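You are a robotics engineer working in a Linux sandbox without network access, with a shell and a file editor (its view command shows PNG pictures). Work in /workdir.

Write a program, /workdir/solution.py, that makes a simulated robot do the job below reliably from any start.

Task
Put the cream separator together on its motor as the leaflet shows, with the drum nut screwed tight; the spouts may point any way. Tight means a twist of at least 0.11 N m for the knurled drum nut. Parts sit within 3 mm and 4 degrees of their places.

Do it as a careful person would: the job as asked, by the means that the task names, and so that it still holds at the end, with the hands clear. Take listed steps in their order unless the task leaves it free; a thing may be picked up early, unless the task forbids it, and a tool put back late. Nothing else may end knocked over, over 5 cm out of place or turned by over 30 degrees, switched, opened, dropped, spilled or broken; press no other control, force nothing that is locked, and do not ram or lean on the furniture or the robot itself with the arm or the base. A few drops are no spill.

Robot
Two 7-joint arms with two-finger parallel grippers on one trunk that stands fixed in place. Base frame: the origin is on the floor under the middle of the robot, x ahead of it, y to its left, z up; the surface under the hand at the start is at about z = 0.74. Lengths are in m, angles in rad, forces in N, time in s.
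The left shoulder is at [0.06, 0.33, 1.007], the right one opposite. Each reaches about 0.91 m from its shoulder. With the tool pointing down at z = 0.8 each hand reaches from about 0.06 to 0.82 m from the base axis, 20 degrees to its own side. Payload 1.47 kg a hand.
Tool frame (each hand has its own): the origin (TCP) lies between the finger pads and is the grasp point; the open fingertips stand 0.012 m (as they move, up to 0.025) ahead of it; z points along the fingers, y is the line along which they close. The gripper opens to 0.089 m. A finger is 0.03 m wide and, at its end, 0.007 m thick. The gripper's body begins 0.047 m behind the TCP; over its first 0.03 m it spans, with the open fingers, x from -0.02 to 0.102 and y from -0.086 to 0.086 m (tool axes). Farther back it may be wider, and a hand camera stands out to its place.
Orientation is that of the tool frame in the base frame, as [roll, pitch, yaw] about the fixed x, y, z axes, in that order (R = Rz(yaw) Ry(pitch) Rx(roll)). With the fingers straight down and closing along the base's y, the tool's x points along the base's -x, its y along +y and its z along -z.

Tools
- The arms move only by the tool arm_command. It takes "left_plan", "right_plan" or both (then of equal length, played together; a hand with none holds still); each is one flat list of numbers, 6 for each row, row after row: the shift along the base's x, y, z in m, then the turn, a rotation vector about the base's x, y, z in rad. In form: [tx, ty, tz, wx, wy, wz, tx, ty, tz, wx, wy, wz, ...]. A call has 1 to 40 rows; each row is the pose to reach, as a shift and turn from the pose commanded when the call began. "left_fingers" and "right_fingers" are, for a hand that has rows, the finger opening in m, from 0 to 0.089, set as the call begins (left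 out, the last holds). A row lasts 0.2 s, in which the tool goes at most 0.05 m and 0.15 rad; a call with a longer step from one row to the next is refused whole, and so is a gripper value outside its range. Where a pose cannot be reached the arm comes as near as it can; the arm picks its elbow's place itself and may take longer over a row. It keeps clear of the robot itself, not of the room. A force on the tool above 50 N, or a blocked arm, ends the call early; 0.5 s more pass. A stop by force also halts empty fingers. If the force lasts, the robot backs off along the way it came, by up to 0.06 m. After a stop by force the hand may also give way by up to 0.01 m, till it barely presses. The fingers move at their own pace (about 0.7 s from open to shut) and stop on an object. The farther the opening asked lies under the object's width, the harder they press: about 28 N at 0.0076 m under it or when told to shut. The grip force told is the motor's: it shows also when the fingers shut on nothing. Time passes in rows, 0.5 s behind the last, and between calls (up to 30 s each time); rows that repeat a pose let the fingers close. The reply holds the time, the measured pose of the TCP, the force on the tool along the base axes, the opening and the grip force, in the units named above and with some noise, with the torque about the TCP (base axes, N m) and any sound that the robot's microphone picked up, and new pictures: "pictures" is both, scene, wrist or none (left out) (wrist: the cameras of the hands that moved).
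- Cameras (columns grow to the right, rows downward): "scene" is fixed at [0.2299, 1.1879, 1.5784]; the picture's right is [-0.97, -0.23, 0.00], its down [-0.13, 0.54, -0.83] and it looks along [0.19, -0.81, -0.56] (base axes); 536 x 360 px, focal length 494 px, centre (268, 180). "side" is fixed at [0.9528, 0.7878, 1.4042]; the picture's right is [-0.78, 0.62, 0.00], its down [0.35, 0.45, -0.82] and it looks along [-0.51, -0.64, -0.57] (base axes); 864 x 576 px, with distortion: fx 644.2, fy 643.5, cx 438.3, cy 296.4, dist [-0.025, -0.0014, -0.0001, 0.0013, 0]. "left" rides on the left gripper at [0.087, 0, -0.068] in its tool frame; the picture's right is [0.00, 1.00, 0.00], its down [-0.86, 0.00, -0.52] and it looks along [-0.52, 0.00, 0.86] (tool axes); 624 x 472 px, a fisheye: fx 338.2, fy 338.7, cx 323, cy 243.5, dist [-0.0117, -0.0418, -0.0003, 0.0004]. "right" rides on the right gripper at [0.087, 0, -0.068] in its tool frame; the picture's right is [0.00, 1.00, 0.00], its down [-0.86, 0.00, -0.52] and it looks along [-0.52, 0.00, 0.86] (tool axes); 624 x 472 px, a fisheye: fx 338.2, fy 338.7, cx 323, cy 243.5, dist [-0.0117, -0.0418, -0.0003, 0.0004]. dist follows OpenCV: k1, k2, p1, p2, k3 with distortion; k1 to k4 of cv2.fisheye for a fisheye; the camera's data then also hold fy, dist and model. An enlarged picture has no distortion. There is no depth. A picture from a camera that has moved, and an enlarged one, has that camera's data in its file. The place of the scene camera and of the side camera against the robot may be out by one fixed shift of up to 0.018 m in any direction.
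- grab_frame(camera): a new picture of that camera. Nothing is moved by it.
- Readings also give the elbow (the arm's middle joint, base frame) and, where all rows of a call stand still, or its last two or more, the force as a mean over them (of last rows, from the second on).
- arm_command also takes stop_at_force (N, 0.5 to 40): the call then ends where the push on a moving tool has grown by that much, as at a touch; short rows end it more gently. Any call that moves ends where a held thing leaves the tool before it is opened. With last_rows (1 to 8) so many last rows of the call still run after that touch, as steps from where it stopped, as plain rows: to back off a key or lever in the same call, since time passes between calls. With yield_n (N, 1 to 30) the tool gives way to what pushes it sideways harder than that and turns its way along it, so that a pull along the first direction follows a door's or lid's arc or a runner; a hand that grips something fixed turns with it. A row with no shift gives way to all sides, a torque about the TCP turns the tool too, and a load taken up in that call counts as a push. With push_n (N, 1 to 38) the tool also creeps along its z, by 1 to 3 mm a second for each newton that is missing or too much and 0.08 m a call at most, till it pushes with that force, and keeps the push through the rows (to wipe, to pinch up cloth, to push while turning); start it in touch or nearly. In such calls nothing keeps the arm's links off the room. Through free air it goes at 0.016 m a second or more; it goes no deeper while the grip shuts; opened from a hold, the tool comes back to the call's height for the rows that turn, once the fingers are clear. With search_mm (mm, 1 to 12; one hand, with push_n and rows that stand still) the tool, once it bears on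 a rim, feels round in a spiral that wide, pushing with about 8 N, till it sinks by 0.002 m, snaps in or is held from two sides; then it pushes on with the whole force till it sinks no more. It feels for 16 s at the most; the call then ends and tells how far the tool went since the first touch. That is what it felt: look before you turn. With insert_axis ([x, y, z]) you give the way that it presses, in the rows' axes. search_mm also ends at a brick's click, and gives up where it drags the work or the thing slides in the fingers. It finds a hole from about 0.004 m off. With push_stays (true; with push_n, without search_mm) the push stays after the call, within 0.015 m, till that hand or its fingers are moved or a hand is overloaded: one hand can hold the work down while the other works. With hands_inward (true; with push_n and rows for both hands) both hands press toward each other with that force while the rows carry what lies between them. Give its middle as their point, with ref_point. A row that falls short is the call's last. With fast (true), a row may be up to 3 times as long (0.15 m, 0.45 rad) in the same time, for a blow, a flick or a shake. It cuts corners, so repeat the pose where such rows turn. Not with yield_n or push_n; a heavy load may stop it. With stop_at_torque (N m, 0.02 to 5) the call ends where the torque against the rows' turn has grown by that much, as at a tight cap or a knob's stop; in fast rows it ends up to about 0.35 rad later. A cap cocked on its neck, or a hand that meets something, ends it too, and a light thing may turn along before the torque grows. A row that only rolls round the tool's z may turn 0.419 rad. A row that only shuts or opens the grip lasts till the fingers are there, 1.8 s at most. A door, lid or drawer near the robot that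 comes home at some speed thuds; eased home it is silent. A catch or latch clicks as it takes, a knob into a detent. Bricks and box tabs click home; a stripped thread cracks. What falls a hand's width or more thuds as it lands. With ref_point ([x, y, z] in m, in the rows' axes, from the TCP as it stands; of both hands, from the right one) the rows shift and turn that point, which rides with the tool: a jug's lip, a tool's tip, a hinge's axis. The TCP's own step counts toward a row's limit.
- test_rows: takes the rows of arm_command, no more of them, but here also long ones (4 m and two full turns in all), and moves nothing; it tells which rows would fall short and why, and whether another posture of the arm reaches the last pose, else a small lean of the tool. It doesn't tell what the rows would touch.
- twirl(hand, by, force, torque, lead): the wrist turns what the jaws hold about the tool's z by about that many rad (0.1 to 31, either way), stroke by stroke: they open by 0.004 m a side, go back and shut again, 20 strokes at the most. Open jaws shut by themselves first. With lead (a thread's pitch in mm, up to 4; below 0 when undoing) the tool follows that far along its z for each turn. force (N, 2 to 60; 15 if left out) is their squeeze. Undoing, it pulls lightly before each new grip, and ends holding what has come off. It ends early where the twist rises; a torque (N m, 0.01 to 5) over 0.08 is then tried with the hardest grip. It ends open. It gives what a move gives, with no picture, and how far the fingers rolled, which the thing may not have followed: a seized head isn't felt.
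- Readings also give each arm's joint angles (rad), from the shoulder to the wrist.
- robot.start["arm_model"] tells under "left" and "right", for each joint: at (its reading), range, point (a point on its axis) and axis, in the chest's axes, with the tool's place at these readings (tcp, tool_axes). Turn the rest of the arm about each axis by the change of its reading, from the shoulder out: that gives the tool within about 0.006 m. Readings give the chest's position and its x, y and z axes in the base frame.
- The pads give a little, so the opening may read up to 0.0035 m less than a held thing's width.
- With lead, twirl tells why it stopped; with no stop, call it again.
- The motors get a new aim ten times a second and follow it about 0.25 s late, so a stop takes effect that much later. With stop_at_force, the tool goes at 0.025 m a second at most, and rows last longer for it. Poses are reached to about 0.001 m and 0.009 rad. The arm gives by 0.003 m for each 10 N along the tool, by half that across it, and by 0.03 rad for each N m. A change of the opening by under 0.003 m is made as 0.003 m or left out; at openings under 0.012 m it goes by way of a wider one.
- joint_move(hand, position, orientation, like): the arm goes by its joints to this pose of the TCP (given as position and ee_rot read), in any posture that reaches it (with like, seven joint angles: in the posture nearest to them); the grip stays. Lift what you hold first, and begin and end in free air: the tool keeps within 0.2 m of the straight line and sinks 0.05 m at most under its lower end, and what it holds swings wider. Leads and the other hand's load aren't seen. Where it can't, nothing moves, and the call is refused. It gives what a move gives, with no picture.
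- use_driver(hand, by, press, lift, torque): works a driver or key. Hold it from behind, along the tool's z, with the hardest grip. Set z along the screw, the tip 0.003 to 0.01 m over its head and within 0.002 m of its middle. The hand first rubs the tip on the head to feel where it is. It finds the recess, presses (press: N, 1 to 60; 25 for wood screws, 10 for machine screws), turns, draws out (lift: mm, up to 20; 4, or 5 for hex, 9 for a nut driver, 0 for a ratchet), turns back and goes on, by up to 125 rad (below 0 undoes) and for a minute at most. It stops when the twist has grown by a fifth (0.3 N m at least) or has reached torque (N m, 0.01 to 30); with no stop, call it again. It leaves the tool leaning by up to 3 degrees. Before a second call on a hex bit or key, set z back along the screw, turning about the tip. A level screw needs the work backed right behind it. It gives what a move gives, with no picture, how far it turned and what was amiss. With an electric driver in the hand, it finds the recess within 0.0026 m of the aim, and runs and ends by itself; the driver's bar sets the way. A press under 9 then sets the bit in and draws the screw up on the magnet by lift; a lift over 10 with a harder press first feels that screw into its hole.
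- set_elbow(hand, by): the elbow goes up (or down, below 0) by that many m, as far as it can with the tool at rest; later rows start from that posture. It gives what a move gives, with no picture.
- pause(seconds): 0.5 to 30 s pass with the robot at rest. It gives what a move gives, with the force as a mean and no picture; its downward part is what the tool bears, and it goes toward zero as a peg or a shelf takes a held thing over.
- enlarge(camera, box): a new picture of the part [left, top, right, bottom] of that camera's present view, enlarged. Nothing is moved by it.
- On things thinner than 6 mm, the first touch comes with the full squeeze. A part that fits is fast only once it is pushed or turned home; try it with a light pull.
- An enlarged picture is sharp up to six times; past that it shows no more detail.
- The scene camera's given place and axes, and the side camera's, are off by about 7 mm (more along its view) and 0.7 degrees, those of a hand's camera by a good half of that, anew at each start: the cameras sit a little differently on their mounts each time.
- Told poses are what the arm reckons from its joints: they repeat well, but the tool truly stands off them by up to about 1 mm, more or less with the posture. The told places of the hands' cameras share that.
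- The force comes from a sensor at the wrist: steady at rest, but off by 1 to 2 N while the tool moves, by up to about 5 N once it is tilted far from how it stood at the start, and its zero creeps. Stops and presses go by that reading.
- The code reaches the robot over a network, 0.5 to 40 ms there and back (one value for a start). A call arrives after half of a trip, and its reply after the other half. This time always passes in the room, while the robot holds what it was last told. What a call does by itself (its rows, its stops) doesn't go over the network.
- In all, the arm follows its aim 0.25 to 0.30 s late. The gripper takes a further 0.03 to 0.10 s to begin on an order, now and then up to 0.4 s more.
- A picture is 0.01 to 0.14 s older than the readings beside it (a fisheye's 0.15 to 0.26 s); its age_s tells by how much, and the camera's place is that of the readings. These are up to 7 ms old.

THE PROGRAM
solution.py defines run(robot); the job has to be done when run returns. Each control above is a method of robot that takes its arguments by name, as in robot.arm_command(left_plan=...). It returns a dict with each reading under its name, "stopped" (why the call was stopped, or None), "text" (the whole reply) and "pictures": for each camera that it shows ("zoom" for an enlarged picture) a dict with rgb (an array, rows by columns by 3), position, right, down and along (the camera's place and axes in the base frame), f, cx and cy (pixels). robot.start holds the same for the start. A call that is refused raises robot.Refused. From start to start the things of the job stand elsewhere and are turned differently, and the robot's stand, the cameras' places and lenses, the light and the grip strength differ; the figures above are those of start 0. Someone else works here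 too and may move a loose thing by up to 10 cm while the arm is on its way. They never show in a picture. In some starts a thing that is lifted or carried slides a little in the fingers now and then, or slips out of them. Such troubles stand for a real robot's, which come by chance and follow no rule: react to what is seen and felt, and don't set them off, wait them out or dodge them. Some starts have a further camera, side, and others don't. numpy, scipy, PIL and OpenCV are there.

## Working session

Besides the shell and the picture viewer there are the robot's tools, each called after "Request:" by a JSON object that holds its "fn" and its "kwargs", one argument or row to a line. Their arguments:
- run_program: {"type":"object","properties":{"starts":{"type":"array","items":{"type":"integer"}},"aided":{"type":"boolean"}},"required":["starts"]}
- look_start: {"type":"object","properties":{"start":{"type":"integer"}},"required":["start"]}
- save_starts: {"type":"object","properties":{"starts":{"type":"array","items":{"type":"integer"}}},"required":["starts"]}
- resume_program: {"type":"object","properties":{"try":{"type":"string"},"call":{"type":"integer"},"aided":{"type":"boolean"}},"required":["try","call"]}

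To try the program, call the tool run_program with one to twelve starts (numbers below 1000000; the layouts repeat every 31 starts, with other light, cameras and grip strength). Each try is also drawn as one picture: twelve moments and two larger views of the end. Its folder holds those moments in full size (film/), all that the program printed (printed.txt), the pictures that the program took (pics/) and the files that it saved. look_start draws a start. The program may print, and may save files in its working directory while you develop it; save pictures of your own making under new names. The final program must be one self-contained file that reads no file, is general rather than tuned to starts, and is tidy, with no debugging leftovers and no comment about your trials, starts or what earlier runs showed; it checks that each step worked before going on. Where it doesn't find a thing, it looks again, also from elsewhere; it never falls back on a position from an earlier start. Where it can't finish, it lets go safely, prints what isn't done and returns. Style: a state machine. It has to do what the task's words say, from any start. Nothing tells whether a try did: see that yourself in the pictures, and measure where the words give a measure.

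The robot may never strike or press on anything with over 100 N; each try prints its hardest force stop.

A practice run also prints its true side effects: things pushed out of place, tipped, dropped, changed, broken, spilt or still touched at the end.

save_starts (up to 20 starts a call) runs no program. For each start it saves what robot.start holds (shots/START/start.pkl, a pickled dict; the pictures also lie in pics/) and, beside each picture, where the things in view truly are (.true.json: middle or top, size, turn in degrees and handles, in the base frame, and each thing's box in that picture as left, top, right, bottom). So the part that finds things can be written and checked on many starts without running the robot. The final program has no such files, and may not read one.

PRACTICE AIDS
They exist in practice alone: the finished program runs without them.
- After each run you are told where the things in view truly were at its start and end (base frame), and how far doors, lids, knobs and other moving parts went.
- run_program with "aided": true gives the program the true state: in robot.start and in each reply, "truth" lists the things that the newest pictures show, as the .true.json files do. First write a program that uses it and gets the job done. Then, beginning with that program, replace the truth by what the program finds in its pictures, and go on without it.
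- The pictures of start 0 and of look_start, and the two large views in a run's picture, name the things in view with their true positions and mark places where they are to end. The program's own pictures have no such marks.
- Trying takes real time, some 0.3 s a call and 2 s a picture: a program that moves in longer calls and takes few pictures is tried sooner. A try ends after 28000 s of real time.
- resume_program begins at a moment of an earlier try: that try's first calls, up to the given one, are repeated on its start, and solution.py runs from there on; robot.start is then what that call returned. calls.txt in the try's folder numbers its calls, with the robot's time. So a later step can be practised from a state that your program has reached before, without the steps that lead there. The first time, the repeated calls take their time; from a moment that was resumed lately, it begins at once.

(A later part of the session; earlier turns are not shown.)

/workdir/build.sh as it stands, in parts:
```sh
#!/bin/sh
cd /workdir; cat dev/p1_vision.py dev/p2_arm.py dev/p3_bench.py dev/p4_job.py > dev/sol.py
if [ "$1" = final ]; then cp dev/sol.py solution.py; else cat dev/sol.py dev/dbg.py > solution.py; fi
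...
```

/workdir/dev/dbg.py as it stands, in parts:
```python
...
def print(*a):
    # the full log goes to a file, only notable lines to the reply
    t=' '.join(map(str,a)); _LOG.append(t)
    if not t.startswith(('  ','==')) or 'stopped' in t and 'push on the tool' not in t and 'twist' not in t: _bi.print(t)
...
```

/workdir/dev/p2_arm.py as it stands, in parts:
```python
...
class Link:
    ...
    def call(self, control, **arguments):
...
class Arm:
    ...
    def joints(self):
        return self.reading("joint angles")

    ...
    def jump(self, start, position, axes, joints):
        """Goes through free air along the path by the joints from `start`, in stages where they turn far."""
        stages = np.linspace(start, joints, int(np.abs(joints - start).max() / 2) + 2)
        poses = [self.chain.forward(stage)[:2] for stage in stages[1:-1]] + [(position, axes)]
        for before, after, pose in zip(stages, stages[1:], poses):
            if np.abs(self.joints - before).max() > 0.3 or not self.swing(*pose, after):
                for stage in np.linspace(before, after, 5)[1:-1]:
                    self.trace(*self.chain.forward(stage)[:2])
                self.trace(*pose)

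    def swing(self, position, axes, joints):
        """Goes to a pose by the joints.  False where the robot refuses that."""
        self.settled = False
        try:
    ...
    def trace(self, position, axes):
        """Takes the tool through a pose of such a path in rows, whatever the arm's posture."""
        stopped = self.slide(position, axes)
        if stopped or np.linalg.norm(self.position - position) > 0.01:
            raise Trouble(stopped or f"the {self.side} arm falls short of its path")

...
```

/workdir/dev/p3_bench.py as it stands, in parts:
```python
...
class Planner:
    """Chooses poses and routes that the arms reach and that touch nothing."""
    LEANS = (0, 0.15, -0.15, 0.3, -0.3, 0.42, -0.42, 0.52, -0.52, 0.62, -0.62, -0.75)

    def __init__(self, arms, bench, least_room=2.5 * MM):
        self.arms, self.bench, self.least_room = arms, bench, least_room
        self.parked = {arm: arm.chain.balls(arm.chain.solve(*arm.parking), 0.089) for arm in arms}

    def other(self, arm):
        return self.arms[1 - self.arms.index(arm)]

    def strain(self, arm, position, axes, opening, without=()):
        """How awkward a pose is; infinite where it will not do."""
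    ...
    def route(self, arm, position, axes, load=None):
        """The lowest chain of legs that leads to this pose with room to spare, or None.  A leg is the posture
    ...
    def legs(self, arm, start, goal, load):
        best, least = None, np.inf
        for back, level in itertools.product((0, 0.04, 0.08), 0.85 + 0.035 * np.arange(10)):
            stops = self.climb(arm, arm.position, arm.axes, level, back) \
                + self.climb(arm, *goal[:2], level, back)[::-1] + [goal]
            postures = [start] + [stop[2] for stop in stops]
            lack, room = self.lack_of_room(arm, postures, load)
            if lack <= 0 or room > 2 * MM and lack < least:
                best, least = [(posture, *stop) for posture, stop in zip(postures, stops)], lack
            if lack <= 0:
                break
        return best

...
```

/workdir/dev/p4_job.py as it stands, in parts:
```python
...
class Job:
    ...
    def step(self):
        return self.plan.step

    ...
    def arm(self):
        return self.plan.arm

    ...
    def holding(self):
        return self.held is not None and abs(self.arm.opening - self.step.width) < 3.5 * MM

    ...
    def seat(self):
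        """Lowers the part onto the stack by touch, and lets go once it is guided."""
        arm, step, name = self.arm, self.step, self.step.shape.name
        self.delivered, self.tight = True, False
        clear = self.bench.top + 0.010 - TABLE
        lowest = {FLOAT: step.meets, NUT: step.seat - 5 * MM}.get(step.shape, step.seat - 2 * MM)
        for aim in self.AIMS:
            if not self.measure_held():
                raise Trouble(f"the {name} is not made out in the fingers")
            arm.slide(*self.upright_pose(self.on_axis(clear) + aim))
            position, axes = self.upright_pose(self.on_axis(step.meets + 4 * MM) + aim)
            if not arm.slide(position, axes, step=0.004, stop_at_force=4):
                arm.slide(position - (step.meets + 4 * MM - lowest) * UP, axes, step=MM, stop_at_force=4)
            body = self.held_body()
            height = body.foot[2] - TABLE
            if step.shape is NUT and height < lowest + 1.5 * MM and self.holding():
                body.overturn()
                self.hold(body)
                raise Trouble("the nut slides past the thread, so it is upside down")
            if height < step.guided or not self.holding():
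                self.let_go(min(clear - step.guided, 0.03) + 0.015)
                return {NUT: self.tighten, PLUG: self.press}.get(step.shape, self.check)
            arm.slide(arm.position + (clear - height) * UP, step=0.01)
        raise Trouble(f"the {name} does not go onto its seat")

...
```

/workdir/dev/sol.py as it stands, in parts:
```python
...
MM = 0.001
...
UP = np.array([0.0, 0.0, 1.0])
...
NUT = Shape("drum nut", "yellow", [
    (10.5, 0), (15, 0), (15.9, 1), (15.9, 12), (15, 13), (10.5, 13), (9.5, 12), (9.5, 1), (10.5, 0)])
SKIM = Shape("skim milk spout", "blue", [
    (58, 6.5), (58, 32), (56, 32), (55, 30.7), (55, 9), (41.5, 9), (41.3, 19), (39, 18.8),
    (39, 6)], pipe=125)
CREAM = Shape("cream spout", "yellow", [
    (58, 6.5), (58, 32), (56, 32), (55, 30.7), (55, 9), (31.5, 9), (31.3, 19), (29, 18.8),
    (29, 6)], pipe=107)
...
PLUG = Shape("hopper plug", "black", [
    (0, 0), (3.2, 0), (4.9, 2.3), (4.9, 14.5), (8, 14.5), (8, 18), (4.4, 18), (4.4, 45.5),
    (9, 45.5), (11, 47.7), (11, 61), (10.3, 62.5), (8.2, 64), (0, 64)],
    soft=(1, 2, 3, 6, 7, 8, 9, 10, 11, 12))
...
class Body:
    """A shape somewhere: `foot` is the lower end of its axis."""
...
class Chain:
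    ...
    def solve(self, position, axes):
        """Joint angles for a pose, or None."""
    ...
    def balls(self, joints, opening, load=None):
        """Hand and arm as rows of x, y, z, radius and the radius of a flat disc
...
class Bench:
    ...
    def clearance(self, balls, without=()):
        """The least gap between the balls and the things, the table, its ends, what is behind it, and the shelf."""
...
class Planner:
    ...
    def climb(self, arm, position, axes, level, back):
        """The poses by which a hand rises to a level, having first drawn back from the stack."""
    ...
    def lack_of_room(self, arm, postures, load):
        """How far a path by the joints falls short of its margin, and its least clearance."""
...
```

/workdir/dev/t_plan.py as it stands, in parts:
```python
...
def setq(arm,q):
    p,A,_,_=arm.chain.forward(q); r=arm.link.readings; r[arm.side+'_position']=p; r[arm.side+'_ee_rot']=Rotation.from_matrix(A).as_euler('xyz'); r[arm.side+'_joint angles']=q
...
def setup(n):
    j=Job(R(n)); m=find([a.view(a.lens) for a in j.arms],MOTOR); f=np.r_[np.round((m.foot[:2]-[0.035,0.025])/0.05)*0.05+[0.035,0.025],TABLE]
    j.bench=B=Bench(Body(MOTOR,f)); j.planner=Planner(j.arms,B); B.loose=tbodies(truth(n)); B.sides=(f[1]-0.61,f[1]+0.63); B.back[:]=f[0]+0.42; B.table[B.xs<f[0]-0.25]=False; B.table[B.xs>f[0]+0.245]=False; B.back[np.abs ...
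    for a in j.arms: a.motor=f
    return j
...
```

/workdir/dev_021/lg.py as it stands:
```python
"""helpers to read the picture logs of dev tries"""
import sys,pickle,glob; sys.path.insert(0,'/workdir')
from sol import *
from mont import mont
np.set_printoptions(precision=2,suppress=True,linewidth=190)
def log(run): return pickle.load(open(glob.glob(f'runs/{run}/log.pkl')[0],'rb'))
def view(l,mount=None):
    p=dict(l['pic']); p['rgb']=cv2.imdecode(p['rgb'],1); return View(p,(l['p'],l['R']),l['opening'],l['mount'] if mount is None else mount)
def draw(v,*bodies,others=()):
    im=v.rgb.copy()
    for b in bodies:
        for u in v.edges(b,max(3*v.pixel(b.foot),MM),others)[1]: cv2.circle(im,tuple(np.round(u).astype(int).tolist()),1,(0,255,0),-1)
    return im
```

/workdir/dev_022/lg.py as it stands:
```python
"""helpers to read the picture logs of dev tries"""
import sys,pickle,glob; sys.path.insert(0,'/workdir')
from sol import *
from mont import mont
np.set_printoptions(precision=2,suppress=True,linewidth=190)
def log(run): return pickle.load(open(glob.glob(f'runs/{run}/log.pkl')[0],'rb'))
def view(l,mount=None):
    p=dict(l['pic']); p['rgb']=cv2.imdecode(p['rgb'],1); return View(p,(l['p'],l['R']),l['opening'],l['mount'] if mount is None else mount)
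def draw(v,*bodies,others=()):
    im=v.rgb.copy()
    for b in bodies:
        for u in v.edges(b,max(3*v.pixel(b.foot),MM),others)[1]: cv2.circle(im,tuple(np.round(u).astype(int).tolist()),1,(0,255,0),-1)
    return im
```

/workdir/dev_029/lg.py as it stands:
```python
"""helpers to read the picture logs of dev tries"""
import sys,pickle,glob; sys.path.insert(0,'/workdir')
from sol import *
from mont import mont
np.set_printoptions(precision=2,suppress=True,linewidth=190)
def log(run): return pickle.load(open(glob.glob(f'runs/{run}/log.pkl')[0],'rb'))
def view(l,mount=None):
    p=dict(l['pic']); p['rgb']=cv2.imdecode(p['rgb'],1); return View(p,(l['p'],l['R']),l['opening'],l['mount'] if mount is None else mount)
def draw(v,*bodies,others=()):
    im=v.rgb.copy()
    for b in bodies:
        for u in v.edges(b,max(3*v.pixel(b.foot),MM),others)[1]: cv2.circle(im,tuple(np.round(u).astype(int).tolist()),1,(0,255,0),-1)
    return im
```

```bash
cd /workdir && export OMP_NUM_THREADS=1 && grep -h "let go at drum nut" runs/0{19,20,21,23,29,31}_*/full.txt | grep "seat 879" | awk '{gsub(/[\[\]]/," "); if ($8>800) print $8}' | sort -n | tr '\n' ' '; echo; grep -h -A1 REFUSED runs/031_*/full.txt | grep from | cut -c1-190; sed -n 418,442p runs/031_start169/calls.txt | tr '\n' ';'; cat > dev/t_stuck.py <<'E'
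import sys; sys.path.insert(0,'/workdir/dev')
from t_plan import *
from lg import log
j=setup(14); B=j.bench; f=B.motor.foot
while j.steps[0].shape is not PLUG:
    st=j.steps.pop(0); B.loose.remove(next(b for b in B.loose if b.shape is st.shape)); B.stack.append(Body(st.shape,f+st.home*UP,pipe=({SKIM:1.19,CREAM:0.5}.get(st.shape))))
for a in j.arms: setq(a,a.chain.solve(*a.parking))
l=[l for l in log('031_start169') if 'p' in l][-1]; a=j.arms[1]; setq(a,a.chain.solve(l['p'],l['R'])); a.link.readings['right_opening']=0.04
print(l['n'],l['hand'],a.position,a.joints,B.clearance(a.chain.balls(a.joints,0.04)))
goal=(*a.parking,a.chain.solve(*a.parking)); P=j.planner
for back,level in itertools.product((0,0.04,0.08),0.85+0.035*np.arange(0,10,3)):
    stops=P.climb(a,a.position,a.axes,level,back)+P.climb(a,*goal[:2],level,back)[::-1]+[goal]
    print(back,round(level,2),np.array(P.lack_of_room(a,[a.joints]+[s[2] for s in stops],None))*1e3,[s[0].round(2) for s in stops],[s[2][6].round(2) for s in stops])
E
python3 dev/t_stuck.py
```

```text
876.3 877.1 877.1 878.1 878.4 878.4 878.5 878.5 878.5 878.6 878.6 878.6 878.6 878.7 878.7 878.7 878.7 878.7 878.7 878.8 878.8 878.8 878.8 878.8 878.8 878.8 878.8 878.9 878.9 878.9 878.9 878.9 879. 879. 879. 879. 879.1 879.2 879.2 
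   from [-0.691, 0.391, -0.033, 2.365, -1.932, -1.222, 0.405] [0.4302, 0.3361, 0.9204] to [-0.26  0.33  0.    2.13 -1.17  0.2  -0.04] [0.64 0.46 0.86]
   from [-0.827, 0.372, -0.031, 2.457, -1.869, -1.075, 0.353] [0.4244, 0.3829, 0.8853] to [-0.36  0.27  0.    2.27 -1.11  0.15 -0.08] [0.58 0.49 0.83]
   from [0.726, 0.504, 0.03, 2.351, 1.916, -1.197, -0.302] [0.4293, 0.3136, 0.8847] to [0.2  0.35 0.   2.23 1.23 0.11 0.14] [0.6  0.27 0.81]
   from [-0.473, 0.593, -0.023, 1.772, -0.827, 0.14, -1.025] [0.6914, 0.6362, 0.868] to [-0.48  1.01  0.    1.55 -2.42 -1.5   0.43] [0.44 0.34 0.82]
   from [-0.492, 0.55, -0.014, 1.682, -0.812, 0.25, -0.937] [0.6987, 0.6726, 0.929] to [-0.48  1.01  0.    1.54 -2.42 -1.5   0.43] [0.44 0.34 0.82]
   from [-0.419, 0.527, -0.024, 2.297, -2.124, -1.262, 0.297] [0.375, 0.2371, 0.8852] to [ 0.12  0.24  0.    2.36 -1.31  0.07 -0.1 ] [0.56 0.21 0.82]
   from [-0.616, 0.374, -0.038, 2.459, -2.211, -1.18, 0.286] [0.3389, 0.2855, 0.8858] to [-0.03  0.09  0.    2.49 -1.33  0.04 -0.16] [0.53 0.28 0.84]
   from [1.087, 0.447, 0.049, 2.278, 2.281, -1.379, -0.335] [0.3276, 0.2132, 0.9201] to [0.45 0.16 0.   2.33 1.38 0.06 0.1 ] [0.56 0.15 0.87]
   from [1.091, 0.363, 0.045, 2.487, 2.203, -1.171, -0.265] [0.3256, 0.2471, 0.8847] to [0.5  0.08 0.   2.51 1.32 0.05 0.17] [0.5  0.16 0.84]
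   from [-0.585, 0.283, -0.016, 2.56, -1.789, -1.143, 0.323] [0.4186, 0.2729, 0.9201] to [-0.12  0.26  0.    2.25 -1.09  0.23 -0.08] [0.61 0.38 0.84]
   from [-0.707, 0.33, -0.024, 2.55, -1.822, -1.056, 0.297] [0.4173, 0.3228, 0.8848] to [-0.27  0.23  0.    2.35 -1.09  0.15 -0.1 ] [0.57 0.43 0.83]
   from [0.862, 0.658, 0.023, 1.888, -0.3, -0.513, 0.166] [0.4782, 0.2644, 0.9204] to [0.75 0.81 0.   1.17 0.82 1.06 1.51] [0.49 0.26 0.92]
   from [-0.522, 0.506, -0.017, 2.33, -1.73, -1.127, 0.335] [0.478, 0.2866, 0.8845] to [-0.12  0.48  0.    2.03 -1.07  0.24 -0.08] [0.66 0.39 0.81]
   from [-0.798, 0.422, -0.045, 2.311, -2.039, -1.276, 0.408] [0.4094, 0.3764, 0.9201] to [-0.32  0.32  0.    2.15 -1.22  0.17 -0.03] [0.63 0.48 0.86]
   from [0.677, 0.309, 0.021, 2.51, 1.894, -1.182, -0.339] [0.4088, 0.3553, 0.9203] to [0.15 0.26 0.   2.24 1.14 0.21 0.07] [0.61 0.27 0.85]
   from [0.686, 0.328, 0.028, 2.543, 1.871, -1.068, -0.304] [0.4084, 0.347, 0.8855] to [0.19 0.22 0.   2.36 1.11 0.14 0.1 ] [0.57 0.27 0.83]
   from [0.604, 0.267, -0.005, 2.588, 1.281, -0.99, -0.318] [0.5138, 0.3082, 0.9206] to [0.19 0.41 0.   2.04 0.85 0.36 0.13] [0.65 0.21 0.84]
   from [0.611, 0.524, 0.031, 2.147, 1.822, -1.066, -0.545] [0.5134, 0.296, 0.885] to [0.24 0.48 0.   1.93 1.1  0.2  0.01] [0.69 0.2  0.86]
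   from [0.01, -0.044, -0.019, 2.574, 0.99, 0.346, 1.621] [0.5021, 0.3235, 0.8506] to [ 0.65  0.64  0.    2.22  1.67 -1.08 -0.32] [0.51 0.3  0.85]
418 687.1 s enlarge;419 689.7 s arm_command;420 690.4 s arm_command;421 691.2 s arm_command;422 692.0 s arm_command;423 692.7 s arm_command;424 693.5 s arm_command;425 694.3 s arm_command;426 695.0 s arm_command;427 695.8 s arm_command;428 696.5 s arm_command;429 697.4 s arm_command;430 698.2 s arm_command;431 700.3 s arm_command;432 703.7 s arm_command;433 704.7 s arm_command;434 706.0 s arm_command;435 706.8 s arm_command;436 709.8 s joint_move;437 711.8 s joint_move;438 714.2 s joint_move;439 716.5 s joint_move;440 718.1 s joint_move;441 719.2 s pause;442 719.2 s grab_frame;613 right [0.54 0.14 0.86] [ 0.91  0.78  0.    1.27 -0.47  1.1  -1.45] 0.01978557834166652
0 0.85 [ 43.16 -22.16] [array([ 0.36, -0.33,  0.96])] [np.float64(0.0)]
0 0.96 [26.32 -5.32] [array([0.54, 0.14, 0.96]), array([ 0.36, -0.33,  0.96])] [np.float64(-1.54), np.float64(0.0)]
0 1.06 [ 37.77 -16.77] [array([0.52, 0.13, 1.06]), array([ 0.36, -0.33,  1.06]), array([ 0.36, -0.33,  0.96])] [np.float64(-1.63), np.float64(0.0), np.float64(0.0)]
0 1.16 [ 62.7 -41.7] [array([0.47, 0.07, 1.16]), array([ 0.36, -0.33,  1.16]), array([ 0.36, -0.33,  0.96])] [np.float64(-1.67), np.float64(0.0), np.float64(0.0)]
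0.04 0.85 [ 38. -17.] [array([0.51, 0.17, 0.86]), array([ 0.36, -0.33,  0.96])] [np.float64(-1.4), np.float64(0.0)]
0.04 0.96 [26.28 -5.28] [array([0.51, 0.17, 0.86]), array([0.51, 0.17, 0.96]), array([ 0.36, -0.33,  0.96])] [np.float64(-1.4), np.float64(-1.49), np.float64(0.0)]
0.04 1.06 [ 37.86 -16.86] [array([0.51, 0.17, 0.86]), array([0.49, 0.15, 1.06]), array([ 0.36, -0.33,  1.06]), array([ 0.36, -0.33,  0.96])] [np.float64(-1.4), np.float64(-1.58), np.float64(0.0), np.float64(0.0)]
0.04 1.16 [ 62.52 -41.52] [array([0.51, 0.17, 0.86]), array([0.44, 0.09, 1.16]), array([ 0.36, -0.33,  1.16]), array([ 0.36, -0.33,  0.96])] [np.float64(-1.4), np.float64(-1.61), np.float64(0.0), np.float64(0.0)]
0.08 0.85 [ 35.78 -14.78] [array([0.47, 0.19, 0.86]), array([ 0.36, -0.33,  0.96])] [np.float64(-1.35), np.float64(0.0)]
0.08 0.96 [ 41.14 -20.14] [array([0.47, 0.19, 0.86]), array([0.47, 0.19, 0.96]), array([ 0.36, -0.33,  0.96])] [np.float64(-1.35), np.float64(-1.44), np.float64(0.0)]
0.08 1.06 [ 43.57 -22.57] [array([0.47, 0.19, 0.86]), array([0.45, 0.16, 1.06]), array([ 0.36, -0.33,  1.06]), array([ 0.36, -0.33,  0.96])] [np.float64(-1.35), np.float64(-1.5), np.float64(0.0), np.float64(0.0)]
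0.08 1.16 [ 62.44 -41.44] [array([0.47, 0.19, 0.86]), array([0.41, 0.11, 1.16]), array([ 0.36, -0.33,  1.16]), array([ 0.36, -0.33,  0.96])] [np.float64(-1.35), np.float64(-1.56), np.float64(0.0), np.float64(0.0)]grep: runs/019_*/full.txt: No such file or directory
```

```bash
cd /workdir && export OMP_NUM_THREADS=1 && grep -H "let go at drum nut.*87[67]\.[0-9]\]" runs/0{20,21,23,29,31}_*/full.txt | cut -c1-120; grep -H -B1 "let go at drum nut.*877\.[0-9]\]" runs/0{20,21,23,29,31}_*/full.txt | grep held | cut -c1-200; python3 - <<'E'
def sub(p,old,new):
    s=open(p).read(); assert s.count(old)==1,(p,old,s.count(old)); open(p,'w').write(s.replace(old,new))
sub('dev/p2_arm.py','''                self.trace(*pose)

''','''                self.trace(*pose)
        if abs(self.joints[2]) > 0.3:       # rows have let the elbow swing aside
            self.link.call("set_elbow", hand=self.side, by=0.3)

''')
sub('dev/p3_bench.py','''        best, least = None, np.inf
        for back, level in itertools.product((0, 0.04, 0.08), 0.85 + 0.035 * np.arange(10)):
            stops = self.climb(arm, arm.position, arm.axes, level, back) \\
                + self.climb(arm, *goal[:2], level, back)[::-1] + [goal]
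''','''        """Tries to cross at one level, from the lowest on, and then to rise at one end only."""
        best, least = None, np.inf
        for ends, back, level in itertools.product(((1, 1), (1, 0), (0, 1)), (0, 0.04, 0.08), self.LEVELS):
            stops = self.climb(arm, arm.position, arm.axes, ends[0] * level, back) \\
                + self.climb(arm, *goal[:2], ends[1] * level, back)[::-1] + [goal]
''')
sub('dev/p3_bench.py','''-0.62, -0.75)
''','''-0.62, -0.75)
    LEVELS = 0.85 + 0.035 * np.arange(10)
''')
sub('dev/p4_job.py','''            if step.shape is NUT and height < lowest + 1.5 * MM and self.holding():''','''            if step.shape is NUT and height < step.seat - 1.7 * MM and self.holding():''')
E
./build.sh && cat >> dev/t_stuck.py <<'E'
print('route',[l[1].round(2) for l in P.route(a,*a.parking) or []])
E
python3 dev/t_stuck.py | tail -1; python3 dev/t_plan.py 0 7 14
```

```text
runs/023_start136/full.txt:   let go at drum nut [534.7  22.4 877.1] tilt 0.4 sc 0.00 seat 879
runs/023_start138/full.txt:   let go at drum nut [634.3  77.  877.1] tilt 0.4 sc 0.00 seat 879
runs/031_start136/full.txt:   let go at drum nut [535.5  23.  876.3] tilt 0.3 sc 0.00 seat 879
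runs/023_start136/full.txt-   held drum nut [534.5  22.5 899.9] tilt 0.4 sc 0.82 slid(tool) [-0.55  0.16  0.32] open 31.2 true [535.  24.] foot 900 tilt 180 yaw -127.0
runs/023_start138/full.txt-   held drum nut [634.   76.4 899. ] tilt 0.3 sc 0.76 slid(tool) [-0.14  0.48  0.07] open 32.0 true [634.  74.] foot 899 tilt 180 yaw 117.0
route [array([0.51, 0.17, 0.86]), array([0.51, 0.17, 0.99]), array([ 0.36, -0.33,  0.96])]
0 [0.585 0.025] base:r0.3/1.3 cone:l0/0.3 cone:l0/0.2 cone:l0/0.2 hood:l0/0.3 nut:l0/0.3 Ul B22 spou:l0/0.3 spou:r0/0.2 cham:r0/0.2 floa:r0.3/1.3 hopp:r0/0.3 plug:r0.15/0.7 Ul 5s
7 [0.585 0.125] base:l0/0.2 cone:l0/0.3 cone:l0/0.3 cone:l0/0.3 hood:l0.15/0.8 nut:l0/0.2 Ul B20 spou:l0/0.3 spou:r0/0.3 cham:r0.15/0.7 floa:l0/0.7 hopp:r0.15/1.0 plug:l-0.42/3.0(18) Ul 10sTraceback (most recent call last):
  File "/workdir/dev/t_plan.py", line 53, in <module>
    j=setup(n); t0=time.time(); o=play(j)
                                  ~~~~^^^
  File "/workdir/dev/t_plan.py", line 31, in play
    for a in j.arms: j.park(a)
                     ~~~~~~^^^
  File "/workdir/dev/sol.py", line 1584, in park
    self.travel(arm, *arm.parking)
    ~~~~~~~~~~~^^^^^^^^^^^^^^^^^^^
  File "/workdir/dev/sol.py", line 1556, in travel
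    raise Trouble(f"the {arm.side} arm finds no clear way")
sol.Trouble: the right arm finds no clear way
```

```bash
cd /workdir && export OMP_NUM_THREADS=1 && sed -i 's/height < step.seat - 1.7 \* MM/height < step.seat - 1.5 * MM/' dev/p4_job.py && ./build.sh final && cat dev/t_shelf.py | head -20; python3 dev/t_shelf.py 14 194 2>&1 | tail -4 | cut -c1-260; awk 'length>120{print FILENAME": "FNR": "length}' solution.py; python3 -m pyflakes solution.py 2>&1 | head; grep -n -i -E "debug|trial|start [0-9]|run [0-9]|pickle|open\(" solution.py; wc -l solution.py
```

```text
"""least true gap to the shelf over all jumps of a whole play"""
import sys; sys.path.insert(0,'/workdir/dev')
from t_plan import *
import sol; sol.print=lambda *a:None
W=[]
def gap(a,q,f):
    b=a.chain.balls(q,0.089); return (np.linalg.norm(np.maximum((b[:,:3]-f-[-0.496,-0.41,0.6775])*[1,1,-1],0),axis=1)-b[:,3]).min()
def jump(s,p,A,q):
    W.append(min(gap(s,x,F) for x in np.linspace(s.joints,q,12))); setq(s,q)
Arm.jump=jump
def down(a):
    q=a.joints; p,A=a.position,a.axes; g=[gap(a,q,F)]
    for z in np.linspace(p[2],a.parking[0][2],20):
        pl,to,P,L=a.chain.forward(q); J=np.c_[np.cross(L,pl-P),L].T
        q=q+np.linalg.pinv(J)@np.r_[np.r_[p[:2],z]-pl,Rotation.from_matrix(A@to.T).as_rotvec()]; g.append(gap(a,q,F))
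    e0=a.chain.forward(a.joints)[2][3]; setq(a,q); return '%.0f>%.0f(min %.0f) elbow-wall %.0f>%.0f'%(g[0]*1e3,g[-1]*1e3,min(g)*1e3,(e0[1]-F[1]+0.62)*1e3,(a.chain.forward(q)[2][3][1]-F[1]+0.62)*1e3)
for n in map(int,sys.argv[1:]):
    j=setup(n); F=j.bench.motor.foot; B=j.bench; down(j.arms[0]); o=[down(j.arms[1])]; loose,sides=B.loose,B.sides; B.loose=[]
    W.clear()
    for a in j.arms: j.park(a)
  File "/workdir/dev/sol.py", line 1558, in travel
    arm.jump(*leg)
    ~~~~~~~~^^^^^^
TypeError: jump() takes 4 positional arguments but 5 were given
python3.13: No module named pyflakes
2052 solution.py
```

```bash
cd /workdir && export OMP_NUM_THREADS=1 && sed -i 's/^def jump(s,p,A,q)/def jump(s,q0,p,A,q)/' dev/t_shelf.py && python3 dev/t_shelf.py 14 194 2>&1 | tail -4 | cut -c1-300; cmp solution.py dev/sol.py && cp solution.py dev/solution_032.py
```

```text
14 [0.635 0.075] 26>44(min 26) elbow-wall 218>226 park 36 cal 10 18 sv 4 21 sv 4 23 sv 4 19 play 15 []
194 [0.585 0.125] 26>52(min 26) elbow-wall 90>95 park 27 cal 10 27 sv 4 23 sv 4 26 sv 4 24 play 25 []
```

Request:
{"fn": "run_program", "kwargs": {
  "starts": [220,223,225,226,229,231,233,236,238,241,243,246]
}}

```text
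start 220: the program ran to its end; ended at 720 s after 420 calls; force stops 0; side effects: none; picture: runs/032_start220/film.png
truly, at the start (base frame, m): drum base middle [0.653, 0.357, 0.778], turned -170.0 degrees; drum cone middle [0.55, 0.382, 0.752], turned -175.0 degrees; drum cone middle [0.442, 0.356, 0.752], turned 18.0 degrees; drum cone middle [0.514, 0.242, 0.752], turned -132.0 degrees; drum hood middle [0.424, 0.115, 0.768], turned 116.0 degrees; skim milk spout middle [0.718, 0.546, 0.756], turned 180.0 degrees; cream spout middle [0.471, -0.063, 0.756], turned 175.0 degrees; float chamber middle [0.47, -0.238, 0.757], turned -91.0 degrees; float middle [0.709, 0.048, 0.746], turned 164.0 degrees; milk hopper middle [0.666, -0.291, 0.769], turned -171.0 degrees; hopper plug middle [0.691, 0.269, 0.772], turned -127.0 degrees; knurled drum nut middle [0.703, 0.218, 0.746], turned 22.0 degrees
truly, at the end (base frame, m): drum base middle [0.586, 0.125, 0.842], turned 169.0 degrees; drum cone middle [0.586, 0.126, 0.836], turned 160.0 degrees; drum cone middle [0.586, 0.126, 0.846], turned -6.0 degrees; drum cone middle [0.586, 0.126, 0.826], turned -156.0 degrees; drum hood middle [0.586, 0.126, 0.84], turned 111.0 degrees; skim milk spout middle [0.552, 0.127, 0.842], turned 179.0 degrees; cream spout middle [0.565, 0.114, 0.868], turned -148.0 degrees; float chamber middle [0.584, 0.127, 0.895], turned -81.0 degrees; float middle [0.585, 0.126, 0.894], turned 132.0 degrees; milk hopper middle [0.584, 0.126, 0.935], turned -151.0 degrees; hopper plug middle [0.585, 0.126, 0.949], turned -126.0 degrees; knurled drum nut middle [0.586, 0.125, 0.875], turned 63.0 degrees

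start 223: the program ran to its end; ended at 707 s after 419 calls; force stops 0; side effects: none; picture: runs/032_start223/film.png
truly, at the start (base frame, m): drum base middle [0.42, 0.229, 0.778], turned -71.0 degrees; drum cone middle [0.444, -0.007, 0.752], turned 62.0 degrees; drum cone middle [0.505, 0.338, 0.752], turned 95.0 degrees; drum cone middle [0.597, 0.322, 0.752], turned -45.0 degrees; drum hood middle [0.598, 0.169, 0.768], turned -87.0 degrees; skim milk spout middle [0.756, 0.363, 0.756], turned 115.0 degrees; cream spout middle [0.491, -0.174, 0.756], turned -73.0 degrees; float chamber middle [0.507, -0.446, 0.757], turned 53.0 degrees; float middle [0.703, 0.138, 0.746], turned -167.0 degrees; milk hopper middle [0.741, -0.354, 0.769], turned 95.0 degrees; hopper plug middle [0.69, -0.055, 0.772], turned 130.0 degrees; knurled drum nut middle [0.463, 0.12, 0.746], turned -112.0 degrees; round block middle [0.685, -0.13, 0.75], turned -90.0 degrees
truly, at the end (base frame, m): drum base middle [0.586, 0.025, 0.842], turned -88.0 degrees; drum cone middle [0.586, 0.026, 0.826], turned 34.0 degrees; drum cone middle [0.586, 0.025, 0.846], turned 78.0 degrees; drum cone middle [0.586, 0.026, 0.836], turned -59.0 degrees; drum hood middle [0.586, 0.025, 0.84], turned -101.0 degrees; skim milk spout middle [0.569, 0.056, 0.842], turned 117.0 degrees; cream spout middle [0.574, 0.006, 0.868], turned -118.0 degrees; float chamber middle [0.585, 0.026, 0.895], turned 61.0 degrees; float middle [0.586, 0.028, 0.894], turned 173.0 degrees; milk hopper middle [0.585, 0.025, 0.935], turned 90.0 degrees; hopper plug middle [0.585, 0.024, 0.949], turned 123.0 degrees; knurled drum nut middle [0.586, 0.025, 0.875], turned -145.0 degrees; round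 block middle [0.685, -0.13, 0.75], turned -90.0 degrees

start 225: the program ran to its end; ended at 793 s after 465 calls; force stops 0; side effects: none; picture: runs/032_start225/film.png
truly, at the start (base frame, m): drum base middle [0.4, 0.198, 0.778], turned -96.0 degrees; drum cone middle [0.409, 0.372, 0.752], turned -120.0 degrees; drum cone middle [0.584, 0.358, 0.752], turned 140.0 degrees; drum cone middle [0.54, 0.532, 0.752], turned -44.0 degrees; drum hood middle [0.648, 0.246, 0.77], turned 154.0 degrees; skim milk spout middle [0.766, 0.402, 0.756], turned 157.0 degrees; cream spout middle [0.436, -0.046, 0.756], turned -116.0 degrees; float chamber middle [0.489, -0.255, 0.757], turned 71.0 degrees; float middle [0.501, 0.246, 0.746], turned -7.0 degrees; milk hopper middle [0.742, -0.25, 0.769], turned 79.0 degrees; hopper plug middle [0.792, 0.086, 0.772], turned 147.0 degrees; knurled drum nut middle [0.383, 0.274, 0.746], turned 98.0 degrees; round block middle [0.685, -0.03, 0.75], turned -90.0 degrees
truly, at the end (base frame, m): drum base middle [0.586, 0.125, 0.842], turned -132.0 degrees; drum cone middle [0.586, 0.125, 0.836], turned -169.0 degrees; drum cone middle [0.586, 0.125, 0.826], turned 58.0 degrees; drum cone middle [0.586, 0.125, 0.846], turned -92.0 degrees; drum hood middle [0.586, 0.125, 0.84], turned 120.0 degrees; skim milk spout middle [0.595, 0.092, 0.842], turned -74.0 degrees; cream spout middle [0.577, 0.102, 0.868], turned -113.0 degrees; float chamber middle [0.586, 0.125, 0.895], turned 85.0 degrees; float middle [0.584, 0.126, 0.894], turned -84.0 degrees; milk hopper middle [0.585, 0.126, 0.935], turned 97.0 degrees; hopper plug middle [0.586, 0.126, 0.949], turned 144.0 degrees; knurled drum nut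 middle [0.586, 0.125, 0.875], turned 57.0 degrees
grip: the drum cone is no longer between the fingers

start 226: the program ran to its end; ended at 719 s after 430 calls; force stops 0; side effects: none; picture: runs/032_start226/film.png
truly, at the start (base frame, m): drum base middle [0.335, 0.08, 0.778], turned -38.0 degrees; drum cone middle [0.337, 0.283, 0.752], turned 23.0 degrees; drum cone middle [0.425, 0.417, 0.752], turned -144.0 degrees; drum cone middle [0.629, 0.091, 0.752], turned -93.0 degrees; drum hood middle [0.455, 0.228, 0.768], turned -54.0 degrees; skim milk spout middle [0.592, 0.407, 0.756], turned 61.0 degrees; cream spout middle [0.284, -0.156, 0.756], turned -126.0 degrees; float chamber middle [0.343, -0.439, 0.757], turned 179.0 degrees; float middle [0.466, -0.125, 0.746], turned -93.0 degrees; milk hopper middle [0.53, -0.267, 0.769], turned -108.0 degrees; hopper plug middle [0.547, 0.101, 0.772], turned 83.0 degrees; knurled drum nut middle [0.622, 0.207, 0.746], turned -7.0 degrees; round block middle [0.585, -0.13, 0.75], turned -90.0 degrees; separator leaflet middle [0.805, 0.057, 0.873], turned -96.0 degrees
truly, at the end (base frame, m): drum base middle [0.486, 0.025, 0.842], turned -53.0 degrees; drum cone middle [0.486, 0.025, 0.836], turned -6.0 degrees; drum cone middle [0.486, 0.025, 0.846], turned 178.0 degrees; drum cone middle [0.486, 0.025, 0.826], turned -111.0 degrees; drum hood middle [0.486, 0.026, 0.84], turned -77.0 degrees; skim milk spout middle [0.505, 0.053, 0.842], turned 55.0 degrees; cream spout middle [0.461, 0.024, 0.868], turned -175.0 degrees; float chamber middle [0.485, 0.025, 0.895], turned -172.0 degrees; float middle [0.485, 0.025, 0.894], turned -92.0 degrees; milk hopper middle [0.484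, 0.024, 0.935], turned -110.0 degrees; hopper plug middle [0.485, 0.024, 0.948], turned 81.0 degrees; knurled drum nut middle [0.486, 0.025, 0.875], turned -26.0 degrees; round block middle [0.585, -0.13, 0.75], turned -90.0 degrees
the hopper plug has to be stood elsewhere first

start 229: the program ran to its end; ended at 1157 s after 582 calls; force stops 0; side effects: none; picture: runs/032_start229/film.png
truly, at the start (base frame, m): drum base middle [0.385, 0.112, 0.778], turned 146.0 degrees; drum cone middle [0.528, 0.452, 0.752], turned -29.0 degrees; drum cone middle [0.433, 0.394, 0.752], turned -83.0 degrees; drum cone middle [0.526, 0.184, 0.752], turned -93.0 degrees; drum hood middle [0.541, -0.141, 0.768], turned 34.0 degrees; skim milk spout middle [0.701, 0.372, 0.756], turned 96.0 degrees; cream spout middle [0.414, -0.149, 0.756], turned 87.0 degrees; float chamber middle [0.402, -0.404, 0.757], turned -104.0 degrees; float middle [0.634, 0.157, 0.746], turned 0.0 degrees; milk hopper middle [0.609, -0.325, 0.769], turned -67.0 degrees; hopper plug middle [0.393, -0.018, 0.772], turned -44.0 degrees; knurled drum nut middle [0.511, 0.346, 0.746], turned -129.0 degrees; round block middle [0.635, -0.13, 0.75], turned -90.0 degrees; separator leaflet middle [0.808, 0.025, 0.873], turned -89.0 degrees
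truly, at the end (base frame, m): drum base middle [0.536, 0.025, 0.842], turned 129.0 degrees; drum cone middle [0.536, 0.026, 0.846], turned -60.0 degrees; drum cone middle [0.536, 0.025, 0.836], turned -105.0 degrees; drum cone middle [0.536, 0.026, 0.826], turned -149.0 degrees; drum hood middle [0.536, 0.025, 0.84], turned 20.0 degrees; skim milk spout middle [0.522, 0.055, 0.842], turned 113.0 degrees; cream spout middle [0.559, 0.023, 0.868], turned -5.0 degrees; float chamber middle [0.534, 0.025, 0.895], turned -89.0 degrees; float middle [0.534, 0.024, 0.894], turned -46.0 degrees; milk hopper middle [0.534, 0.025, 0.935], turned -65.0 degrees; hopper plug middle [0.535, 0.025, 0.948], turned 4.0 degrees; knurled drum nut middle [0.536, 0.025, 0.875], turned -142.0 degrees; round block middle [0.635, -0.13, 0.75], turned -90.0 degrees
carry: stopped (left hand): the held thing left the tool; the commanded pose is now the measured one
approach: the drum cone is not under the hand
the drum cone has to be stood elsewhere first
carry: stopped (left hand): the held thing left the tool; the commanded pose is now the measured one

start 231: the program ran to its end; ended at 1119 s after 587 calls; force stops 0; side effects: none; picture: runs/032_start231/film.png
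truly, at the start (base frame, m): drum base middle [0.54, 0.529, 0.778], turned -110.0 degrees; drum cone middle [0.81, 0.137, 0.752], turned -6.0 degrees; drum cone middle [0.474, 0.396, 0.752], turned -88.0 degrees; drum cone middle [0.746, 0.238, 0.752], turned 20.0 degrees; drum hood middle [0.805, 0.007, 0.768], turned -77.0 degrees; skim milk spout middle [0.757, 0.37, 0.756], turned -176.0 degrees; cream spout middle [0.484, -0.024, 0.756], turned 114.0 degrees; float chamber middle [0.483, -0.225, 0.757], turned -165.0 degrees; float middle [0.628, -0.099, 0.746], turned -122.0 degrees; milk hopper middle [0.683, -0.259, 0.769], turned 109.0 degrees; hopper plug middle [0.541, 0.142, 0.772], turned -58.0 degrees; knurled drum nut middle [0.654, 0.483, 0.746], turned -99.0 degrees
truly, at the end (base frame, m): drum base middle [0.636, 0.075, 0.842], turned -141.0 degrees; drum cone middle [0.636, 0.076, 0.826], turned -34.0 degrees; drum cone middle [0.636, 0.076, 0.846], turned -108.0 degrees; drum cone middle [0.636, 0.076, 0.836], turned 2.0 degrees; drum hood middle [0.636, 0.076, 0.84], turned -101.0 degrees; skim milk spout middle [0.647, 0.107, 0.842], turned 68.0 degrees; cream spout middle [0.656, 0.086, 0.868], turned 28.0 degrees; float chamber middle [0.635, 0.075, 0.895], turned -160.0 degrees; float middle [0.634, 0.076, 0.894], turned -123.0 degrees; milk hopper middle [0.635, 0.075, 0.935], turned 162.0 degrees; hopper plug middle [0.635, 0.074, 0.949], turned -33.0 degrees; knurled drum nut middle [0.636, 0.075, 0.875], turned 139.0 degrees
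carry: stopped (left hand): the held thing left the tool; the commanded pose is now the measured one
carry: stopped (left hand): the held thing left the tool; the commanded pose is now the measured one
approach: the drum nut is not under the hand
the skim milk spout has to be stood elsewhere first
grip: the milk hopper is no longer between the fingers

start 233: the program ran to its end; ended at 696 s after 406 calls; force stops 0; side effects: none; picture: runs/032_start233/film.png
truly, at the start (base frame, m): drum base middle [0.508, 0.215, 0.778], turned 85.0 degrees; drum cone middle [0.529, 0.313, 0.752], turned -97.0 degrees; drum cone middle [0.481, 0.395, 0.752], turned -90.0 degrees; drum cone middle [0.593, 0.476, 0.752], turned -175.0 degrees; drum hood middle [0.772, 0.15, 0.768], turned 72.0 degrees; skim milk spout middle [0.756, 0.453, 0.756], turned 112.0 degrees; cream spout middle [0.506, -0.11, 0.756], turned 67.0 degrees; float chamber middle [0.542, -0.395, 0.757], turned -93.0 degrees; float middle [0.639, -0.081, 0.746], turned 88.0 degrees; milk hopper middle [0.727, -0.257, 0.769], turned 146.0 degrees; hopper plug middle [0.657, 0.226, 0.772], turned -19.0 degrees; knurled drum nut middle [0.649, 0.3, 0.746], turned -150.0 degrees
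truly, at the end (base frame, m): drum base middle [0.635, 0.075, 0.842], turned 59.0 degrees; drum cone middle [0.636, 0.076, 0.826], turned -119.0 degrees; drum cone middle [0.636, 0.076, 0.836], turned -104.0 degrees; drum cone middle [0.636, 0.076, 0.846], turned 163.0 degrees; drum hood middle [0.636, 0.076, 0.84], turned 47.0 degrees; skim milk spout middle [0.612, 0.099, 0.842], turned 135.0 degrees; cream spout middle [0.657, 0.086, 0.868], turned 28.0 degrees; float chamber middle [0.636, 0.074, 0.895], turned -67.0 degrees; float middle [0.635, 0.075, 0.894], turned 100.0 degrees; milk hopper middle [0.636, 0.075, 0.935], turned 161.0 degrees; hopper plug middle [0.636, 0.075, 0.948], turned -16.0 degrees; knurled drum nut middle [0.635, 0.075, 0.875], turned -148.0 degrees

start 236: the program ran to its end; ended at 685 s after 413 calls; force stops 0; side effects: none; picture: runs/032_start236/film.png
truly, at the start (base frame, m): drum base middle [0.354, 0.207, 0.778], turned -107.0 degrees; drum cone middle [0.398, 0.049, 0.752], turned -137.0 degrees; drum cone middle [0.445, 0.401, 0.752], turned -163.0 degrees; drum cone middle [0.488, 0.27, 0.752], turned -69.0 degrees; drum hood middle [0.654, 0.127, 0.768], turned 53.0 degrees; skim milk spout middle [0.633, 0.36, 0.756], turned -98.0 degrees; cream spout middle [0.381, -0.104, 0.756], turned 98.0 degrees; float chamber middle [0.392, -0.298, 0.757], turned -77.0 degrees; float middle [0.718, -0.176, 0.746], turned 129.0 degrees; milk hopper middle [0.621, -0.323, 0.769], turned 174.0 degrees; hopper plug middle [0.504, -0.09, 0.772], turned -27.0 degrees; knurled drum nut middle [0.404, 0.321, 0.746], turned -94.0 degrees; round block middle [0.635, -0.13, 0.75], turned -90.0 degrees
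truly, at the end (base frame, m): drum base middle [0.536, 0.025, 0.842], turned -125.0 degrees; drum cone middle [0.536, 0.026, 0.826], turned 117.0 degrees; drum cone middle [0.536, 0.025, 0.846], turned 179.0 degrees; drum cone middle [0.536, 0.026, 0.836], turned -85.0 degrees; drum hood middle [0.536, 0.026, 0.84], turned 47.0 degrees; skim milk spout middle [0.503, 0.034, 0.842], turned 166.0 degrees; cream spout middle [0.53, 0.048, 0.868], turned 105.0 degrees; float chamber middle [0.536, 0.025, 0.895], turned -81.0 degrees; float middle [0.536, 0.025, 0.894], turned 136.0 degrees; milk hopper middle [0.536, 0.025, 0.935], turned 175.0 degrees; hopper plug middle [0.537, 0.025, 0.948], turned 33.0 degrees; knurled drum nut middle [0.536, 0.025, 0.875], turned -93.0 degrees; round block middle [0.635, -0.13, 0.75], turned -90.0 degrees

start 238: the program ran to its end; ended at 995 s after 543 calls; force stops 0; side effects: none; picture: runs/032_start238/film.png
truly, at the start (base frame, m): drum base middle [0.425, 0.288, 0.778], turned -13.0 degrees; drum cone middle [0.326, 0.335, 0.752], turned 89.0 degrees; drum cone middle [0.47, 0.396, 0.752], turned -117.0 degrees; drum cone middle [0.418, 0.509, 0.752], turned 23.0 degrees; drum hood middle [0.369, 0.125, 0.768], turned -96.0 degrees; skim milk spout middle [0.617, 0.324, 0.756], turned -82.0 degrees; cream spout middle [0.453, -0.109, 0.756], turned 49.0 degrees; float chamber middle [0.441, -0.379, 0.757], turned -27.0 degrees; float middle [0.664, 0.122, 0.746], turned 86.0 degrees; milk hopper middle [0.647, -0.317, 0.769], turned 95.0 degrees; hopper plug middle [0.604, 0.194, 0.772], turned -120.0 degrees; knurled drum nut middle [0.513, 0.488, 0.746], turned 118.0 degrees; round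 block middle [0.635, -0.08, 0.75], turned -90.0 degrees
truly, at the end (base frame, m): drum base middle [0.536, 0.075, 0.842], turned 143.0 degrees; drum cone middle [0.536, 0.075, 0.836], turned 65.0 degrees; drum cone middle [0.536, 0.075, 0.826], turned -148.0 degrees; drum cone middle [0.536, 0.075, 0.846], turned -33.0 degrees; drum hood middle [0.536, 0.075, 0.84], turned -121.0 degrees; skim milk spout middle [0.548, 0.044, 0.842], turned -67.0 degrees; cream spout middle [0.52, 0.094, 0.868], turned 130.0 degrees; float chamber middle [0.535, 0.076, 0.895], turned -14.0 degrees; float middle [0.535, 0.076, 0.894], turned 10.0 degrees; milk hopper middle [0.536, 0.075, 0.935], turned 119.0 degrees; hopper plug middle [0.537, 0.074, 0.949], turned -134.0 degrees; knurled drum nut middle [0.536, 0.075, 0.875], turned 75.0 degrees; round block middle [0.635, -0.08, 0.75], turned -90.0 degrees
carry: stopped (left hand): the held thing left the tool; the commanded pose is now the measured one
the drum base has to be stood elsewhere first
the drum base has to be stood elsewhere first
grip: the drum base has left the fingers
grip: stopped in row 5 (right hand): the held thing left the tool; the commanded pose is now the measured one

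start 241: the program ran to its end; ended at 1883 s after 1000 calls; force stops 0; side effects: none; picture: runs/032_start241/film.png
truly, at the start (base frame, m): drum base middle [0.419, 0.234, 0.778], turned 59.0 degrees; drum cone middle [0.297, 0.338, 0.752], turned -16.0 degrees; drum cone middle [0.532, 0.379, 0.752], turned -110.0 degrees; drum cone middle [0.604, 0.19, 0.752], turned -131.0 degrees; drum hood middle [0.639, 0.399, 0.768], turned -46.0 degrees; skim milk spout middle [0.428, 0.558, 0.756], turned 12.0 degrees; cream spout middle [0.337, -0.094, 0.756], turned 133.0 degrees; float chamber middle [0.372, -0.366, 0.757], turned -101.0 degrees; float middle [0.612, -0.147, 0.746], turned 83.0 degrees; milk hopper middle [0.581, -0.305, 0.769], turned -178.0 degrees; hopper plug middle [0.633, 0.073, 0.772], turned 138.0 degrees; knurled drum nut middle [0.388, 0.397, 0.746], turned -138.0 degrees; round block middle [0.535, -0.08, 0.75], turned -90.0 degrees; separator leaflet middle [0.795, 0.1, 0.873], turned -94.0 degrees
truly, at the end (base frame, m): drum base middle [0.435, 0.075, 0.842], turned 36.0 degrees; drum cone middle [0.436, 0.075, 0.836], turned -36.0 degrees; drum cone middle [0.436, 0.075, 0.846], turned -140.0 degrees; drum cone middle [0.436, 0.075, 0.826], turned -153.0 degrees; drum hood middle [0.436, 0.076, 0.84], turned -72.0 degrees; skim milk spout middle [0.462, 0.054, 0.842], turned -37.0 degrees; cream spout middle [0.421, 0.094, 0.868], turned 125.0 degrees; float chamber middle [0.435, 0.075, 0.895], turned -81.0 degrees; float middle [0.435, 0.075, 0.894], turned 93.0 degrees; milk hopper middle [0.435, 0.075, 0.935], turned -167.0 degrees; hopper plug middle [0.606, -0.251, 0.75], turned -14.0 degrees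; knurled drum nut middle [0.435, 0.075, 0.875], turned 169.0 degrees; round block middle [0.535, -0.08, 0.75], turned -90.0 degrees
seat: the drum hood is not made out in the fingers
the drum hood is not down on its seat
grip: stopped in row 5 (left hand): the held thing left the tool; the commanded pose is now the measured one
grip: the drum nut is no longer between the fingers
carry: the float chamber has left the fingers
carry: stopped (left hand): the held thing left the tool; the commanded pose is now the measured one
choose: there is no way to take the hopper plug
choose: the hopper plug was not found
choose: the hopper plug was not found
the hopper plug seems to be shut in
choose: the hopper plug was not found
choose: the hopper plug was not found
choose: the hopper plug was not found
choose: the hopper plug was not found
choose: the hopper plug was not found
choose: the hopper plug was not found
Not done: hopper plug

start 243: the program ran to its end; ended at 710 s after 424 calls; force stops 0; side effects: none; picture: runs/032_start243/film.png
truly, at the start (base frame, m): drum base middle [0.443, 0.198, 0.778], turned 13.0 degrees; drum cone middle [0.439, 0.317, 0.752], turned 149.0 degrees; drum cone middle [0.58, 0.51, 0.752], turned -1.0 degrees; drum cone middle [0.668, 0.36, 0.752], turned -90.0 degrees; drum hood middle [0.557, 0.218, 0.768], turned -72.0 degrees; skim milk spout middle [0.815, 0.289, 0.756], turned 97.0 degrees; cream spout middle [0.447, -0.114, 0.756], turned -78.0 degrees; float chamber middle [0.491, -0.283, 0.757], turned -180.0 degrees; float middle [0.668, 0.208, 0.746], turned -94.0 degrees; milk hopper middle [0.671, -0.28, 0.769], turned -71.0 degrees; hopper plug middle [0.432, 0.081, 0.772], turned -167.0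 degrees; knurled drum nut middle [0.657, 0.278, 0.746], turned -156.0 degrees; round block middle [0.685, -0.08, 0.75], turned -90.0 degrees
truly, at the end (base frame, m): drum base middle [0.586, 0.075, 0.842], turned -14.0 degrees; drum cone middle [0.586, 0.075, 0.826], turned 122.0 degrees; drum cone middle [0.586, 0.075, 0.846], turned -31.0 degrees; drum cone middle [0.586, 0.075, 0.836], turned -120.0 degrees; drum hood middle [0.586, 0.076, 0.84], turned -88.0 degrees; skim milk spout middle [0.571, 0.106, 0.842], turned 113.0 degrees; cream spout middle [0.593, 0.053, 0.868], turned -70.0 degrees; float chamber middle [0.585, 0.076, 0.895], turned 178.0 degrees; float middle [0.587, 0.075, 0.894], turned -139.0 degrees; milk hopper middle [0.586, 0.076, 0.935], turned -73.0 degrees; hopper plug middle [0.586, 0.075, 0.948], turned -73.0 degrees; knurled drum nut middle [0.586, 0.075, 0.875], turned -138.0 degrees

start 246: the program ran to its end; ended at 670 s after 406 calls; force stops 0; side effects: none; picture: runs/032_start246/film.png
truly, at the start (base frame, m): drum base middle [0.361, 0.071, 0.778], turned -70.0 degrees; drum cone middle [0.642, 0.148, 0.752], turned -135.0 degrees; drum cone middle [0.383, 0.374, 0.752], turned 9.0 degrees; drum cone middle [0.378, 0.166, 0.752], turned -179.0 degrees; drum hood middle [0.483, 0.179, 0.768], turned 142.0 degrees; skim milk spout middle [0.564, 0.361, 0.756], turned -16.0 degrees; cream spout middle [0.42, -0.155, 0.756], turned 55.0 degrees; float chamber middle [0.43, -0.406, 0.757], turned -114.0 degrees; float middle [0.722, 0.005, 0.746], turned 126.0 degrees; milk hopper middle [0.69, -0.39, 0.769], turned -108.0 degrees; hopper plug middle [0.723, 0.087, 0.772], turned -125.0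 degrees; knurled drum nut middle [0.725, 0.297, 0.746], turned -164.0 degrees; round block middle [0.635, -0.13, 0.75], turned -90.0 degrees
truly, at the end (base frame, m): drum base middle [0.535, 0.025, 0.842], turned -69.0 degrees; drum cone middle [0.536, 0.026, 0.826], turned -140.0 degrees; drum cone middle [0.536, 0.026, 0.846], turned -3.0 degrees; drum cone middle [0.536, 0.025, 0.836], turned 169.0 degrees; drum hood middle [0.536, 0.026, 0.84], turned 139.0 degrees; skim milk spout middle [0.555, -0.003, 0.842], turned -55.0 degrees; cream spout middle [0.55, 0.044, 0.868], turned 51.0 degrees; float chamber middle [0.535, 0.026, 0.895], turned -101.0 degrees; float middle [0.535, 0.025, 0.894], turned 115.0 degrees; milk hopper middle [0.535, 0.025, 0.935], turned -100.0 degrees; hopper plug middle [0.536, 0.025, 0.948], turned -121.0 degrees; knurled drum nut middle [0.535, 0.025, 0.875], turned -157.0 degrees; round block middle [0.635, -0.13, 0.75], turned -90.0 degrees
```

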